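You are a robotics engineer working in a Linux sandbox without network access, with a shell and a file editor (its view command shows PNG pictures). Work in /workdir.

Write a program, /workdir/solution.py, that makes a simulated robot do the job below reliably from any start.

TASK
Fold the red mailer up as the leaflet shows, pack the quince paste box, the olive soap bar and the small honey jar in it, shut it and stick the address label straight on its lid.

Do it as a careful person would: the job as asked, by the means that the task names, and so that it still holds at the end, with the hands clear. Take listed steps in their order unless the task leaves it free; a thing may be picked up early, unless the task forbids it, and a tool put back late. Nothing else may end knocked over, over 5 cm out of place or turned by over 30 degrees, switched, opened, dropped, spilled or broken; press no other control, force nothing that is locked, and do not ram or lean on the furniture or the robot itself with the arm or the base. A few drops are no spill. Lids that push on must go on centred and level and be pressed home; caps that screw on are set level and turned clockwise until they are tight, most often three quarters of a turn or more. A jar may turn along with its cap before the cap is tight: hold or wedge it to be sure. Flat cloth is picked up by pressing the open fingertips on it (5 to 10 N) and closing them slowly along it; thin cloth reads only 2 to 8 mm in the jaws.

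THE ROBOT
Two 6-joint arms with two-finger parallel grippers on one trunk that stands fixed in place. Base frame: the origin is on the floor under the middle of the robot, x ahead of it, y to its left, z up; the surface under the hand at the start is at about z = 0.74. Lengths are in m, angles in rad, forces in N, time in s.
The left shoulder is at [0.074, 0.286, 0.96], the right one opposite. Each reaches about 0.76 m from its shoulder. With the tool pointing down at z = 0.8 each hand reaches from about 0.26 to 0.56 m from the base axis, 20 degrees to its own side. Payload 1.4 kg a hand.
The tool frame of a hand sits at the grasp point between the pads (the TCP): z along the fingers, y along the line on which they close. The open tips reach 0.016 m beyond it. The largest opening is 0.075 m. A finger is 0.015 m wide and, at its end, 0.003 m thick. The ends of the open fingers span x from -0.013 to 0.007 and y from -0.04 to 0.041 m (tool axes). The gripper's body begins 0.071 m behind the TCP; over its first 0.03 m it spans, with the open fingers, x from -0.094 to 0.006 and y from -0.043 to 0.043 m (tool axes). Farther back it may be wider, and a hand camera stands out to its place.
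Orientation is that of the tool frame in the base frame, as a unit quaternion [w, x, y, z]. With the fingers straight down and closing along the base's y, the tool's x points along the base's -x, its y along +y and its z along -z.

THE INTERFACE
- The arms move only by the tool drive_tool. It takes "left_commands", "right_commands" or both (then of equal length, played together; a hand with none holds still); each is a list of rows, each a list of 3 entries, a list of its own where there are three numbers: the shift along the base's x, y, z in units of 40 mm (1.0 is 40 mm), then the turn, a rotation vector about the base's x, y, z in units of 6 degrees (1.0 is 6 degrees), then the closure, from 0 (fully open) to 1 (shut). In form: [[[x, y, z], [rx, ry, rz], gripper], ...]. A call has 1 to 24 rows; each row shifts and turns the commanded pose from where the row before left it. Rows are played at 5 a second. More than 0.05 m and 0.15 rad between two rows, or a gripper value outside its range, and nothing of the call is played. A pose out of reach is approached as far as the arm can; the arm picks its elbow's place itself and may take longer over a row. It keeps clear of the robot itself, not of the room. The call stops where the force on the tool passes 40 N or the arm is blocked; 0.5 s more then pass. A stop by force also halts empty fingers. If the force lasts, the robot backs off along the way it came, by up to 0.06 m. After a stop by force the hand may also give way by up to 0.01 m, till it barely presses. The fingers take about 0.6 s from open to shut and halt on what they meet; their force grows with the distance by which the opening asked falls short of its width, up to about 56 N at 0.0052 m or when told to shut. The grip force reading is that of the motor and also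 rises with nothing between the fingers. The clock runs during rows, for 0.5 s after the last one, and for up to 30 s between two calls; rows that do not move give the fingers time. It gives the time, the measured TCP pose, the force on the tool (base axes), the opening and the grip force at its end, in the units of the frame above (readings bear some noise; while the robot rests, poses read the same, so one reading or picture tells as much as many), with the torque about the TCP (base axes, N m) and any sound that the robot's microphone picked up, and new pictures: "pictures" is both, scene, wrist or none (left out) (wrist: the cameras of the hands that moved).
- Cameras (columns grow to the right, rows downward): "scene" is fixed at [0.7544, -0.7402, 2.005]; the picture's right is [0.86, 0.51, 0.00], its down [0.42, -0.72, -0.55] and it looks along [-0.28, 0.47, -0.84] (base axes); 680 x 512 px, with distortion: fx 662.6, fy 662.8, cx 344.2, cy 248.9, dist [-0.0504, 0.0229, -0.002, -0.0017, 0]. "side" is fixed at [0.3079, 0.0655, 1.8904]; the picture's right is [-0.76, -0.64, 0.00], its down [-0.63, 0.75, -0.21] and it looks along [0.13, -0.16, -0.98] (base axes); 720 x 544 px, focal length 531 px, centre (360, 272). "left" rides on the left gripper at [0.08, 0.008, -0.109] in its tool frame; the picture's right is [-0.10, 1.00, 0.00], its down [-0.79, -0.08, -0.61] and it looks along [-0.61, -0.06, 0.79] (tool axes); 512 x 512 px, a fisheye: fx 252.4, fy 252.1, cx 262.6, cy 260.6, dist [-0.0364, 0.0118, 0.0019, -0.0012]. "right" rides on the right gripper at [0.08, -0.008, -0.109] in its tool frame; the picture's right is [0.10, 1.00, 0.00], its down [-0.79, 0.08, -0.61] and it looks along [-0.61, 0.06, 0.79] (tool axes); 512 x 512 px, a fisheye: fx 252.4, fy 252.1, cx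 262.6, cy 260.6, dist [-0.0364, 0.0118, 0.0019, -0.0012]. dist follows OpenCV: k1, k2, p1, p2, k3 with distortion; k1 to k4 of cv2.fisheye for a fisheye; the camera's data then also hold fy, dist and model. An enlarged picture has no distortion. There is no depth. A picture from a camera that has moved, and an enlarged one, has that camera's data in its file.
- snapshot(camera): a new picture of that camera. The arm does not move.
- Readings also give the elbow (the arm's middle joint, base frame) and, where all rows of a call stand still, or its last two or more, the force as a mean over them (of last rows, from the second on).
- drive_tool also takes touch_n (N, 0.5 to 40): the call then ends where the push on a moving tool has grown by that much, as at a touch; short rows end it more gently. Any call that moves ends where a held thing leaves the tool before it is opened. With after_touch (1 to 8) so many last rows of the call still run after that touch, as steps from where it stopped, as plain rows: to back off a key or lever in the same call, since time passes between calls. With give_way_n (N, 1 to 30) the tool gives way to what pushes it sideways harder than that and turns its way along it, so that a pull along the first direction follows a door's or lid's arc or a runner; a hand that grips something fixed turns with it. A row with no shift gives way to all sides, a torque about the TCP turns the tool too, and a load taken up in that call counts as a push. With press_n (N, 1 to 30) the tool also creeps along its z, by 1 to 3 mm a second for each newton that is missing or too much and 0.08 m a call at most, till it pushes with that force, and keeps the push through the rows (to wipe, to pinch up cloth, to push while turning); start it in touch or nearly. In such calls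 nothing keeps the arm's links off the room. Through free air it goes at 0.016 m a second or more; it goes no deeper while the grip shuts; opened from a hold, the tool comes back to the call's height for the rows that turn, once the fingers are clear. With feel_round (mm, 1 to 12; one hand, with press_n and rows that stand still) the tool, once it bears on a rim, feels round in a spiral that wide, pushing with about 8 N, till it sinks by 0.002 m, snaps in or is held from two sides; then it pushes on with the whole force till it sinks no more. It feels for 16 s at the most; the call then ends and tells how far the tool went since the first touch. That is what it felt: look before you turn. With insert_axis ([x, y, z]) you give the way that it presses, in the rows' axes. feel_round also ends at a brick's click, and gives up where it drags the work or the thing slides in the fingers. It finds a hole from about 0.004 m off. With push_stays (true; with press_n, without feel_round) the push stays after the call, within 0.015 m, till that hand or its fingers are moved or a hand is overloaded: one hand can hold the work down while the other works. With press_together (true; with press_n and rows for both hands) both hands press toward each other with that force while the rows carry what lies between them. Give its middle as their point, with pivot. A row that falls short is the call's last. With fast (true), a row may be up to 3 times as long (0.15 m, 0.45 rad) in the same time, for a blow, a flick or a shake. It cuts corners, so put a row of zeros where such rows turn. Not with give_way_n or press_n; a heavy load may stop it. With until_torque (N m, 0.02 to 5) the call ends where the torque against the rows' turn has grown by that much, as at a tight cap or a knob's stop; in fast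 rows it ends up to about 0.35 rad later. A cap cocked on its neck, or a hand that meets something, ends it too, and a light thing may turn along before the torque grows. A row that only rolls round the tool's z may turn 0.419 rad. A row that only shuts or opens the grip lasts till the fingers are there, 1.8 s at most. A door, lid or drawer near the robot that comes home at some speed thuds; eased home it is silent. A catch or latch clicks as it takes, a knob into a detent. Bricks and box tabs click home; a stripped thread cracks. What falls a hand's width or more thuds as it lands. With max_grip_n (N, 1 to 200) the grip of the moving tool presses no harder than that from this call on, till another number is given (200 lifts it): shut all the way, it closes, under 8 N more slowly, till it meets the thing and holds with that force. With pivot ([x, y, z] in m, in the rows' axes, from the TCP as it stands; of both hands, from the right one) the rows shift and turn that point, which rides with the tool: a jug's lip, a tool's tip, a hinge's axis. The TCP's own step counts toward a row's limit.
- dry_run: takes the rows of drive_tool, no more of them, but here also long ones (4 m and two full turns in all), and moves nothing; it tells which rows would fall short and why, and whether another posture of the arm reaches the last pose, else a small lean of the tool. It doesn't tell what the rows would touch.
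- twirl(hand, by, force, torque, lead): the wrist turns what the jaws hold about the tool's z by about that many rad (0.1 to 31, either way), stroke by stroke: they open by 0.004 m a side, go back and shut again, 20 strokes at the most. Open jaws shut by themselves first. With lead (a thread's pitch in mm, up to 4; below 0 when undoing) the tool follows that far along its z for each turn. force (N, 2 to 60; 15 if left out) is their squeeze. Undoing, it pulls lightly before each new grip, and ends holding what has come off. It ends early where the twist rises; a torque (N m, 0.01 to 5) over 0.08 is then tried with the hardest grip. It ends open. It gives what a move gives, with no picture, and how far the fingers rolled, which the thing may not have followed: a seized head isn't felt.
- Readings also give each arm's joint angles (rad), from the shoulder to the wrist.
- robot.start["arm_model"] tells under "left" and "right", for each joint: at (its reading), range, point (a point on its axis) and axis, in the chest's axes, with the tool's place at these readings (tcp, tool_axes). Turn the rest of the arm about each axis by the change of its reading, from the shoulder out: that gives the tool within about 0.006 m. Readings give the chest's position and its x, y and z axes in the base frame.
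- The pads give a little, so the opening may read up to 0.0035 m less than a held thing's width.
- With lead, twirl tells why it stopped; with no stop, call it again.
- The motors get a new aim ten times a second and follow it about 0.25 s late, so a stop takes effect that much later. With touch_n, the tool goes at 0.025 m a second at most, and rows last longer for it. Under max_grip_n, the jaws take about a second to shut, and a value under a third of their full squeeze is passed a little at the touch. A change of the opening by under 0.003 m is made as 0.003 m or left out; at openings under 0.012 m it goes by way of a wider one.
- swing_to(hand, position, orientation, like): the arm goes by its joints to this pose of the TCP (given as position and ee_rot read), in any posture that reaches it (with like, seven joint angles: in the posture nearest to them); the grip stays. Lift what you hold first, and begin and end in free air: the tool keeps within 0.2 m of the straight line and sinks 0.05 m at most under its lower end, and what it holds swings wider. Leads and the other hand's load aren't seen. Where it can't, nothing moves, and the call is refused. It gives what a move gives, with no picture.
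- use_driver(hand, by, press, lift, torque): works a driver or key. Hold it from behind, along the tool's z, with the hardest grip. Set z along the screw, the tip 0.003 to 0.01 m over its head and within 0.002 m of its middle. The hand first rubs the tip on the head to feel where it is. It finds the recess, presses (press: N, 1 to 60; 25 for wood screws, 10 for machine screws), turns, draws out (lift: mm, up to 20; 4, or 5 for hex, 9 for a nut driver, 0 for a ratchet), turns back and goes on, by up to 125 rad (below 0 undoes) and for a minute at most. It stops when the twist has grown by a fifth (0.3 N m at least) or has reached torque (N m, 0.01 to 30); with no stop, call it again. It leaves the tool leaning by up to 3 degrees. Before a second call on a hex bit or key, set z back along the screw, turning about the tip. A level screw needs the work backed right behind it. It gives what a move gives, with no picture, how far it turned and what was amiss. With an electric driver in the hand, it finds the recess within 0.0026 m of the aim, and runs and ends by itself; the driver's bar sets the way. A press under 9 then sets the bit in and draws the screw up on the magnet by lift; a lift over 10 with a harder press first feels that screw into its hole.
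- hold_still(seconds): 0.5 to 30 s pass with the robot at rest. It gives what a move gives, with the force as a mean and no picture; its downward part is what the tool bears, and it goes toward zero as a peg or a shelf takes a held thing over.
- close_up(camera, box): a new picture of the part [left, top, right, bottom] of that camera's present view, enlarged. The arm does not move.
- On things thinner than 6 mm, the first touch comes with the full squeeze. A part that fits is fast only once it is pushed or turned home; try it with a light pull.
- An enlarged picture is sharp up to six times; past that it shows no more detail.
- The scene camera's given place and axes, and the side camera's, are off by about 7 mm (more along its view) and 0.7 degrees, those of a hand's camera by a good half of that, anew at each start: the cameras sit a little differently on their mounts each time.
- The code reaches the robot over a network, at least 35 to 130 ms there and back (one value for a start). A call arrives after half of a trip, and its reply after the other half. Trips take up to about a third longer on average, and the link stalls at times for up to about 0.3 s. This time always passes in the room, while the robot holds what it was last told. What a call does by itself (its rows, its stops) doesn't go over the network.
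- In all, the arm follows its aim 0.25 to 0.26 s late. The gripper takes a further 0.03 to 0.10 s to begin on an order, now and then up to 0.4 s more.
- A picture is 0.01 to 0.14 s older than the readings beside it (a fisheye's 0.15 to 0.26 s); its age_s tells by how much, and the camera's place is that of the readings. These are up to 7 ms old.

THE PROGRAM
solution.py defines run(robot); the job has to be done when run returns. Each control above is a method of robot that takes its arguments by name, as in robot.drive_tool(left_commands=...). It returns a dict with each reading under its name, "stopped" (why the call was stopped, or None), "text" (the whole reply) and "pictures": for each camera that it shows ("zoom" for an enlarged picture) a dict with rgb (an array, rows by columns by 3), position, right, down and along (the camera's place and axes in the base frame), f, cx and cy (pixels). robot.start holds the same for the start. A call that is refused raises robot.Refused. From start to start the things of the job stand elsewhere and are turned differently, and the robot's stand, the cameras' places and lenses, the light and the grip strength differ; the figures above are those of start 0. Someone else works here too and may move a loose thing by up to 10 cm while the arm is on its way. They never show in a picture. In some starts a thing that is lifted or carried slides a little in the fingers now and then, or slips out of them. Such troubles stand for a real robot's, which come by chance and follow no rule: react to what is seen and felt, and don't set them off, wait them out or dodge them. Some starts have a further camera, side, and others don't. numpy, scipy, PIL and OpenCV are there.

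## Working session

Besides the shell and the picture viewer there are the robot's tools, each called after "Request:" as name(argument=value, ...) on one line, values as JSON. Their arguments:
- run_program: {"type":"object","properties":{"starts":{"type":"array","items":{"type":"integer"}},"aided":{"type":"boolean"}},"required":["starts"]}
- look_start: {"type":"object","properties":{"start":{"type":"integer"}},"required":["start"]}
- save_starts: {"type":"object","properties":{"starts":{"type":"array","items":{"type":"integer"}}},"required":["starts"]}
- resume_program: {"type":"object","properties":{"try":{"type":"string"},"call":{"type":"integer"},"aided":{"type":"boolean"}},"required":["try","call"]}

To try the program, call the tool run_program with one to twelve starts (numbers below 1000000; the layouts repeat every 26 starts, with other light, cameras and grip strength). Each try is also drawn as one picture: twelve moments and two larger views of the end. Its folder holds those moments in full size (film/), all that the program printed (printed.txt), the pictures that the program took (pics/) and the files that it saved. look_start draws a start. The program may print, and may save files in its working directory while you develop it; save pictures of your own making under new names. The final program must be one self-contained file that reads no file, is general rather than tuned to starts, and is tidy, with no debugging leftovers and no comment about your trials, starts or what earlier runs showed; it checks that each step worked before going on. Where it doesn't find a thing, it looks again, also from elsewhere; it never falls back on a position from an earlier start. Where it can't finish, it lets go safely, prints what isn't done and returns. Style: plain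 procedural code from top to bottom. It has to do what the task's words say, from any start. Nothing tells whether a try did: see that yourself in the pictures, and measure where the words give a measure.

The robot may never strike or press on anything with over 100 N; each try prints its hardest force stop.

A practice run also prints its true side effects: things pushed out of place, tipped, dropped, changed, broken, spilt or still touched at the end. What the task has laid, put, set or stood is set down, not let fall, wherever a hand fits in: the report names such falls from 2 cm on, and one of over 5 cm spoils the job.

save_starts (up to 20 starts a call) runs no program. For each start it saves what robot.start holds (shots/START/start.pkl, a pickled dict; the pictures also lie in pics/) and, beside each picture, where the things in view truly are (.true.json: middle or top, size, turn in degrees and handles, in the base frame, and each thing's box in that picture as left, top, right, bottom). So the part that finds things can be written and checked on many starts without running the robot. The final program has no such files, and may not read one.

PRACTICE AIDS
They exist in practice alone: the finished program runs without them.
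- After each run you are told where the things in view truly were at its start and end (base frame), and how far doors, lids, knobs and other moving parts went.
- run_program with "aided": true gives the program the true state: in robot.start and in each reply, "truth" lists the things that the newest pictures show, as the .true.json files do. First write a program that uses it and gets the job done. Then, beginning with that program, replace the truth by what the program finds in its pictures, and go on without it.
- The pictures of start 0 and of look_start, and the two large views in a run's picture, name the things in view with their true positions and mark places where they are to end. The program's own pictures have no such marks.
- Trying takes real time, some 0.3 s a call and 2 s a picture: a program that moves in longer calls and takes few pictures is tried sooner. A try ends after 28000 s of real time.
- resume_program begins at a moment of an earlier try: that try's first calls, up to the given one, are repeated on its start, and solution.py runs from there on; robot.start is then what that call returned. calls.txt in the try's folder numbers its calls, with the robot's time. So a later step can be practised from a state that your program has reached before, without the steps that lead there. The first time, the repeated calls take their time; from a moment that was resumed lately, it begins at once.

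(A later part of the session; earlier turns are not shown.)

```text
truly, at the end (base frame, m): red mailer middle [0.436, 0.014, 0.741], turned -55.0 degrees; olive soap bar middle [0.434, -0.017, 0.752], turned 126.0 degrees; small honey jar middle [0.49, -0.001, 0.762], turned -156.0 degrees; address label middle [0.434, 0.012, 0.804], turned -53.0 degrees; label feeder middle [0.466, -0.426, 0.777], turned -97.0 degrees; red mailer left wall top middle [0.381, 0.091, 0.804], turned to 94.1 degrees (shut 90.0, open 0.0); red mailer left outer wall middle [0.379, 0.094, 0.773], turned to 89.6 degrees (shut 90.0, open 0.0); red mailer left lid wing middle [0.386, 0.085, 0.779], turned to 89.0 degrees (shut 90.0, open 0.0); red mailer left inner wall middle [0.383, 0.088, 0.773], turned to 85.2 degrees (shut 90.0, open 0.0); red mailer left front ear middle [0.353, 0.071, 0.772], turned to 89.7 degrees (shut 90.0, open 0.0); red mailer right front ear middle [0.463, -0.084, 0.772], turned to 89.5 degrees (shut 90.0, open 0.0); red mailer right wall top middle [0.491, -0.064, 0.804], turned to 92.9 degrees (shut 90.0, open 0.0); red mailer lid middle [0.436, 0.014, 0.802], turned to 91.4 degrees (shut 90.0, open 0.0); red mailer front wall middle [0.385, -0.022, 0.773], turned to 89.4 degrees (shut 90.0, open 0.0); red mailer right outer wall middle [0.493, -0.067, 0.773], turned to 89.6 degrees (shut 90.0, open 0.0); red mailer right lid wing middle [0.487, -0.057, 0.779], turned to 89.0 degrees (shut 90.0, open 0.0)
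truly, parts that move: red mailer left inner wall turns from 90 (shut) to 0 (open) degrees: 0 at the start, 0 to 109.7 on the way, 85.2 at the end; red mailer left wall top turns from 90 (shut) to 0 (open) degrees: 0 at the start, -0.3 to 99.1 on the way, 94.1 at the end; red mailer left outer wall turns from 90 (shut) to 0 (open) degrees: 0 at the start, -0.4 to 90.4 on the way, 89.6 at the end; red mailer left back ear turns from 90 (shut) to 0 (open) degrees: 0 at the start, -77.8 to 148.8 on the way, 89.5 at the end; red mailer left front ear turns from 90 (shut) to 0 (open) degrees: -0 at the start, -77.9 to 168.5 on the way, 89.7 at the end; red mailer left lid wing turns from 90 (shut) to 0 (open) degrees: 0 at the start, -1.2 to 130.3 on the way, 89 at the end; red mailer back wall turns from 90 (shut) to 0 (open) degrees: -0 at the start, -0.2 to 160.9 on the way, 90.8 at the end; red mailer front wall turns from 90 (shut) to 0 (open) degrees: 0 at the start, 0 to 160.9 on the way, 89.4 at the end
The mailer is folded, packed, shut and labelled.

start 1003: the program ran to its end; ended at 1471 s after 806 calls; force stops 1, the hardest at 40 N; side effects: none; picture: runs/101_start1003/film.png
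truly, at the start (base frame, m): red mailer middle [0.404, 0.01, 0.741], turned 118.0 degrees; quince paste box middle [0.309, 0.451, 0.749], turned -111.0 degrees; red mailer inside top [0.4, 0.008, 0.743], turned 118.0 degrees; olive soap bar middle [0.422, 0.314, 0.749], turned 2.0 degrees; small honey jar middle [0.341, -0.347, 0.759], turned 15.0 degrees; address label middle [0.441, -0.369, 0.815], turned -98.0 degrees; red mailer right wall top middle [0.327, 0.156, 0.741], turned to 0.0 degrees (shut 90.0, open 0.0); red mailer right inner wall middle [0.311, 0.186, 0.741], turned to 0.0 degrees (shut 90.0, open 0.0); red mailer right outer wall middle [0.343, 0.125, 0.741], turned to 0.0 degrees (shut 90.0, open 0.0); red mailer right front ear middle [0.428, 0.161, 0.741], turned to -0.0 degrees (shut 90.0, open 0.0); red mailer lid middle [0.24, -0.076, 0.741], turned to -0.0 degrees (shut 90.0, open 0.0); red mailer right back ear middle [0.266, 0.075, 0.741], turned to 0.0 degrees (shut 90.0, open 0.0); red mailer back wall middle [0.321, -0.034, 0.741], turned to -0.0 degrees (shut 90.0, open 0.0); red mailer left lid wing middle [0.291, -0.174, 0.741], turned to 0.0 degrees (shut 90.0, open 0.0); red mailer tuck flap middle [0.163, -0.117, 0.741], turned to -0.0 degrees (shut 90.0, open 0.0); red mailer right lid wing middle [0.188, 0.021, 0.741], turned to 0.0 degrees (shut 90.0, open 0.0)
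truly, at the end (base frame, m): red mailer middle [0.431, 0.014, 0.741], turned -89.0 degrees; quince paste box middle [0.429, 0.058, 0.752], turned -180.0 degrees; red mailer inside top [0.435, 0.014, 0.743], turned -89.0 degrees; olive soap bar middle [0.412, -0.009, 0.752], turned -89.0 degrees; small honey jar middle [0.465, -0.026, 0.762], turned 55.0 degrees; address label middle [0.435, 0.013, 0.805], turned -89.0 degrees; label feeder middle [0.481, -0.374, 0.777], turned -98.0 degrees; red mailer left wall top middle [0.429, 0.109, 0.804], turned to 94.3 degrees (shut 90.0, open 0.0); red mailer left front ear middle [0.395, 0.108, 0.772], turned to 89.6 degrees (shut 90.0, open 0.0); red mailer left outer wall middle [0.429, 0.112, 0.773], turned to 89.6 degrees (shut 90.0, open 0.0); red mailer left lid wing middle [0.43, 0.101, 0.779], turned to 89.0 degrees (shut 90.0, open 0.0); red mailer left inner wall middle [0.429, 0.105, 0.773], turned to 85.1 degrees (shut 90.0, open 0.0); red mailer left back ear middle [0.462, 0.11, 0.771], turned to 89.6 degrees (shut 90.0, open 0.0); red mailer right wall top middle [0.434, -0.081, 0.804], turned to 91.7 degrees (shut 90.0, open 0.0); red mailer right outer wall middle [0.434, -0.085, 0.773], turned to 89.6 degrees (shut 90.0, open 0.0); red mailer right inner wall middle [0.434, -0.078, 0.773], turned to 87.6 degrees (shut 90.0, open 0.0)
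truly, parts that move: red mailer right wall top turns from 90 (shut) to 0 (open) degrees: 0 at the start, -1.4 to 99.5 on the way, 91.7 at the end; red mailer right inner wall turns from 90 (shut) to 0 (open) degrees: 0 at the start, 0 to 109.8 on the way, 87.6 at the end; red mailer right outer wall turns from 90 (shut) to 0 (open) degrees: 0 at the start, -0.1 to 90.4 on the way, 89.6 at the end; red mailer right front ear turns from 90 (shut) to 0 (open) degrees: -0 at the start, -78.2 to 163.1 on the way, 89.6 at the end; red mailer lid turns from 90 (shut) to 0 (open) degrees: -0 at the start, -20.7 to 91.5 on the way, 91.5 at the end; red mailer right back ear turns from 90 (shut) to 0 (open) degrees: 0 at the start, -78.9 to 151.6 on the way, 89.6 at the end; red mailer back wall turns from 90 (shut) to 0 (open) degrees: -0 at the start, -0 to 161.2 on the way, 90.7 at the end; red mailer left lid wing turns from 90 (shut) to 0 (open) degrees: 0 at the start, -1.6 to 130.6 on the way, 89 at the end
The mailer is folded, packed, shut and labelled.

start 2009: the program ran to its end; ended at 529 s after 318 calls; force stops 1, the hardest at 40 N; side effects: fp box front is still touched; picture: runs/101_start2009/film.png
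truly, at the start (base frame, m): red mailer middle [0.542, -0.159, 0.741], turned 87.0 degrees; quince paste box middle [0.308, 0.205, 0.749], turned -162.0 degrees; red mailer inside top [0.538, -0.158, 0.743], turned 87.0 degrees; olive soap bar middle [0.444, 0.292, 0.749], turned -176.0 degrees; small honey jar middle [0.346, -0.325, 0.759], turned -85.0 degrees; address label middle [0.515, -0.49, 0.815], turned -86.0 degrees; red mailer left lid wing middle [0.351, -0.258, 0.741], turned to 0.0 degrees (shut 90.0, open 0.0); red mailer lid middle [0.358, -0.148, 0.741], turned to -0.0 degrees (shut 90.0, open 0.0); red mailer tuck flap middle [0.271, -0.142, 0.741], turned to -0.0 degrees (shut 90.0, open 0.0); red mailer left back ear middle [0.444, -0.275, 0.741], turned to 0.0 degrees (shut 90.0, open 0.0); red mailer right lid wing middle [0.364, -0.037, 0.741], turned to 0.0 degrees (shut 90.0, open 0.0); red mailer back wall middle [0.449, -0.153, 0.741], turned to -0.0 degrees (shut 90.0, open 0.0); red mailer right back ear middle [0.458, -0.031, 0.741], turned to 0.0 degrees (shut 90.0, open 0.0); red mailer left outer wall middle [0.535, -0.288, 0.741], turned to 0.0 degrees (shut 90.0, open 0.0); red mailer left wall top middle [0.533, -0.323, 0.741], turned to 0.0 degrees (shut 90.0, open 0.0); red mailer left inner wall middle [0.531, -0.357, 0.741], turned to 0.0 degrees (shut 90.0, open 0.0)
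truly, at the end (base frame, m): red mailer middle [0.394, -0.002, 0.741], turned 3.0 degrees; quince paste box middle [0.287, 0.385, 0.749], turned -180.0 degrees; olive soap bar middle [0.465, 0.397, 0.749], turned 179.0 degrees; small honey jar middle [0.346, -0.325, 0.759], turned -85.0 degrees; address label middle [0.515, -0.49, 0.815], turned -86.0 degrees; red mailer front wall middle [0.397, -0.044, 0.766], turned to 127.2 degrees (shut 90.0, open 0.0); red mailer left lid wing middle [0.281, 0.054, 0.865], turned to 0.1 degrees (shut 90.0, open 0.0); red mailer back wall middle [0.391, 0.058, 0.773], turned to 93.9 degrees (shut 90.0, open 0.0); red mailer right front ear middle [0.519, -0.041, 0.768], turned to -7.2 degrees (shut 90.0, open 0.0); red mailer left front ear middle [0.275, -0.054, 0.768], turned to -7.2 degrees (shut 90.0, open 0.0); red mailer lid middle [0.391, 0.059, 0.864], turned to -7.3 degrees (shut 90.0, open 0.0); red mailer right outer wall middle [0.524, 0.005, 0.742], turned to 0.0 degrees (shut 90.0, open 0.0); red mailer left outer wall middle [0.265, -0.008, 0.742], turned to 0.1 degrees (shut 90.0, open 0.0); red mailer tuck flap middle [0.391, 0.058, 0.951], turned to 12.8 degrees (shut 90.0, open 0.0); red mailer left back ear middle [0.276, 0.071, 0.773], turned to -43.6 degrees (shut 90.0, open 0.0); red mailer left wall top middle [0.23, -0.01, 0.742], turned to -0.0 degrees (shut 90.0, open 0.0)
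truly, parts that move: red mailer left lid wing turns from 90 (shut) to 0 (open) degrees: 0 at the start, 0 to 0.1 on the way, 0.1 at the end; red mailer lid turns from 90 (shut) to 0 (open) degrees: -0 at the start, -20.9 to 9.7 on the way, -7.3 at the end; red mailer tuck flap turns from 90 (shut) to 0 (open) degrees: -0 at the start, -0 to 41.1 on the way, 12.8 at the end; red mailer left back ear turns from 90 (shut) to 0 (open) degrees: 0 at the start, -78.1 to 0.1 on the way, -43.6 at the end; red mailer right lid wing turns from 90 (shut) to 0 (open) degrees: 0 at the start, 0 to 0.1 on the way, 0.1 at the end; red mailer back wall turns from 90 (shut) to 0 (open) degrees: -0 at the start, -0.2 to 161 on the way, 93.9 at the end; red mailer right back ear turns from 90 (shut) to 0 (open) degrees: 0 at the start, -78.1 to 0.1 on the way, -43.7 at the end; red mailer left outer wall turns from 90 (shut) to 0 (open) degrees: 0 at the start, 0 to 0.4 on the way, 0.1 at the end
The hands could not be taken away.
Stopped, as the hands do not come free. Not done: the front and back walls, the ears, the side walls, packing, shutting the lid, the label.

start 3016: the program ran to its end; ended at 1473 s after 846 calls; force stops 0; side effects: none; picture: runs/101_start3016/film.png
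truly, at the start (base frame, m): red mailer middle [0.453, -0.154, 0.741], turned 24.0 degrees; quince paste box middle [0.344, 0.191, 0.749], turned 38.0 degrees; red mailer inside top [0.452, -0.15, 0.743], turned 24.0 degrees; olive soap bar middle [0.383, 0.371, 0.749], turned -172.0 degrees; small honey jar middle [0.367, -0.42, 0.759], turned -92.0 degrees; address label middle [0.514, -0.346, 0.815], turned -90.0 degrees; red mailer left lid wing middle [0.278, -0.028, 0.741], turned to 0.0 degrees (shut 90.0, open 0.0); red mailer tuck flap middle [0.344, 0.096, 0.741], turned to -0.0 degrees (shut 90.0, open 0.0); red mailer lid middle [0.379, 0.015, 0.741], turned to -0.0 degrees (shut 90.0, open 0.0); red mailer left back ear middle [0.304, -0.119, 0.741], turned to 0.0 degrees (shut 90.0, open 0.0); red mailer left inner wall middle [0.271, -0.233, 0.741], turned to -0.0 degrees (shut 90.0, open 0.0); red mailer left wall top middle [0.302, -0.22, 0.741], turned to 0.0 degrees (shut 90.0, open 0.0); red mailer left outer wall middle [0.334, -0.206, 0.741], turned to -0.0 degrees (shut 90.0, open 0.0); red mailer back wall middle [0.416, -0.068, 0.741], turned to -0.0 degrees (shut 90.0, open 0.0); red mailer left front ear middle [0.378, -0.287, 0.741], turned to -0.0 degrees (shut 90.0, open 0.0); red mailer right lid wing middle [0.48, 0.061, 0.741], turned to 0.0 degrees (shut 90.0, open 0.0)
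truly, at the end (base frame, m): red mailer middle [0.458, 0.106, 0.741], turned -93.0 degrees; quince paste box middle [0.343, 0.454, 0.749], turned 0.0 degrees; red mailer inside top [0.462, 0.105, 0.743], turned -93.0 degrees; olive soap bar middle [0.446, 0.394, 0.749], turned -180.0 degrees; small honey jar middle [0.367, -0.42, 0.759], turned -92.0 degrees; address label middle [0.514, -0.346, 0.815], turned -90.0 degrees; red mailer left wall top middle [0.463, 0.201, 0.804], turned to 91.7 degrees (shut 90.0, open 0.0); red mailer left front ear middle [0.428, 0.202, 0.772], turned to 89.5 degrees (shut 90.0, open 0.0); red mailer left outer wall middle [0.463, 0.204, 0.773], turned to 89.6 degrees (shut 90.0, open 0.0); red mailer left inner wall middle [0.462, 0.197, 0.773], turned to 87.6 degrees (shut 90.0, open 0.0); red mailer left lid wing middle [0.537, 0.212, 0.864], turned to -1.2 degrees (shut 90.0, open 0.0); red mailer left back ear middle [0.497, 0.199, 0.772], turned to 89.5 degrees (shut 90.0, open 0.0); red mailer front wall middle [0.395, 0.109, 0.773], turned to 88.6 degrees (shut 90.0, open 0.0); label feeder middle [0.555, -0.346, 0.777], turned -90.0 degrees; red mailer tuck flap middle [0.538, 0.101, 0.95], turned to 14.3 degrees (shut 90.0, open 0.0); red mailer lid middle [0.531, 0.102, 0.864], turned to -8.3 degrees (shut 90.0, open 0.0)
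truly, parts that move: red mailer left lid wing turns from 90 (shut) to 0 (open) degrees: 0 at the start, -1.6 to 0 on the way, -1.2 at the end; red mailer tuck flap turns from 90 (shut) to 0 (open) degrees: -0 at the start, -0 to 44.7 on the way, 14.3 at the end; red mailer lid turns from 90 (shut) to 0 (open) degrees: -0 at the start, -20.7 to 10.1 on the way, -8.3 at the end; red mailer left back ear turns from 90 (shut) to 0 (open) degrees: 0 at the start, -78.2 to 147.7 on the way, 89.5 at the end; red mailer left inner wall turns from 90 (shut) to 0 (open) degrees: -0 at the start, -0 to 108.2 on the way, 87.6 at the end; red mailer left wall top turns from 90 (shut) to 0 (open) degrees: 0 at the start, -0.9 to 99.3 on the way, 91.7 at the end; red mailer left outer wall turns from 90 (shut) to 0 (open) degrees: -0 at the start, -0.1 to 90.4 on the way, 89.6 at the end; red mailer back wall turns from 90 (shut) to 0 (open) degrees: -0 at the start, -0 to 161 on the way, 88.6 at the end
Stopped, as the right wall does not lock. Not done: the side walls, packing, shutting the lid, the label.

start 4020: the program ran to its end; ended at 1491 s after 840 calls; force stops 0; side effects: none; picture: runs/101_start4020/film.png
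truly, at the start (base frame, m): red mailer middle [0.391, -0.014, 0.741], turned 126.0 degrees; quince paste box middle [0.28, 0.32, 0.749], turned 17.0 degrees; red mailer inside top [0.388, -0.017, 0.743], turned 126.0 degrees; olive soap bar middle [0.461, 0.299, 0.749], turned 142.0 degrees; small honey jar middle [0.593, -0.346, 0.759], turned -55.0 degrees; address label middle [0.352, -0.498, 0.815], turned -105.0 degrees; red mailer right back ear middle [0.245, 0.032, 0.741], turned to 0.0 degrees (shut 90.0, open 0.0); red mailer right outer wall middle [0.315, 0.092, 0.741], turned to 0.0 degrees (shut 90.0, open 0.0); red mailer right wall top middle [0.295, 0.12, 0.741], turned to 0.0 degrees (shut 90.0, open 0.0); red mailer right inner wall middle [0.275, 0.148, 0.741], turned to 0.0 degrees (shut 90.0, open 0.0); red mailer right lid wing middle [0.176, -0.032, 0.741], turned to 0.0 degrees (shut 90.0, open 0.0); red mailer back wall middle [0.315, -0.068, 0.741], turned to -0.0 degrees (shut 90.0, open 0.0); red mailer right front ear middle [0.394, 0.139, 0.741], turned to -0.0 degrees (shut 90.0, open 0.0); red mailer left lid wing middle [0.304, -0.212, 0.741], turned to 0.0 degrees (shut 90.0, open 0.0); red mailer lid middle [0.241, -0.121, 0.741], turned to -0.0 degrees (shut 90.0, open 0.0); red mailer left back ear middle [0.387, -0.167, 0.741], turned to 0.0 degrees (shut 90.0, open 0.0)
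truly, at the end (base frame, m): red mailer middle [0.433, 0.012, 0.741], turned -58.0 degrees; olive soap bar middle [0.43, -0.018, 0.752], turned 122.0 degrees; small honey jar middle [0.481, -0.005, 0.762], turned -17.0 degrees; address label middle [0.437, 0.011, 0.805], turned -57.0 degrees; red mailer left wall top middle [0.383, 0.093, 0.804], turned to 94.0 degrees (shut 90.0, open 0.0); red mailer left back ear middle [0.412, 0.11, 0.771], turned to 89.6 degrees (shut 90.0, open 0.0); red mailer left outer wall middle [0.382, 0.096, 0.773], turned to 89.6 degrees (shut 90.0, open 0.0); label feeder middle [0.391, -0.508, 0.777], turned -105.0 degrees; red mailer left lid wing middle [0.388, 0.086, 0.779], turned to 89.0 degrees (shut 90.0, open 0.0); red mailer left inner wall middle [0.385, 0.09, 0.773], turned to 85.4 degrees (shut 90.0, open 0.0); red mailer left front ear middle [0.354, 0.075, 0.772], turned to 89.7 degrees (shut 90.0, open 0.0); red mailer right wall top middle [0.483, -0.07, 0.805], turned to 89.0 degrees (shut 90.0, open 0.0); red mailer right outer wall middle [0.485, -0.072, 0.773], turned to 89.6 degrees (shut 90.0, open 0.0); red mailer right lid wing middle [0.48, -0.062, 0.779], turned to 89.0 degrees (shut 90.0, open 0.0); red mailer right inner wall middle [0.481, -0.066, 0.774], turned to 90.3 degrees (shut 90.0, open 0.0); red mailer front wall middle [0.38, -0.021, 0.773], turned to 89.4 degrees (shut 90.0, open 0.0)
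truly, parts that move: red mailer right back ear turns from 90 (shut) to 0 (open) degrees: 0 at the start, -78.1 to 153.1 on the way, 89.6 at the end; red mailer right outer wall turns from 90 (shut) to 0 (open) degrees: 0 at the start, -0.1 to 90.4 on the way, 89.6 at the end; red mailer right wall top turns from 90 (shut) to 0 (open) degrees: 0 at the start, 0 to 99.4 on the way, 89 at the end; red mailer right inner wall turns from 90 (shut) to 0 (open) degrees: 0 at the start, 0 to 110.2 on the way, 90.3 at the end; red mailer right lid wing turns from 90 (shut) to 0 (open) degrees: 0 at the start, -0.3 to 131.2 on the way, 89 at the end; red mailer back wall turns from 90 (shut) to 0 (open) degrees: -0 at the start, -0 to 161 on the way, 90.7 at the end; red mailer right front ear turns from 90 (shut) to 0 (open) degrees: -0 at the start, -77.7 to 167.1 on the way, 89.7 at the end; red mailer left lid wing turns from 90 (shut) to 0 (open) degrees: 0 at the start, -1.6 to 129.9 on the way, 89 at the end
The mailer is folded, packed, shut and labelled.
```

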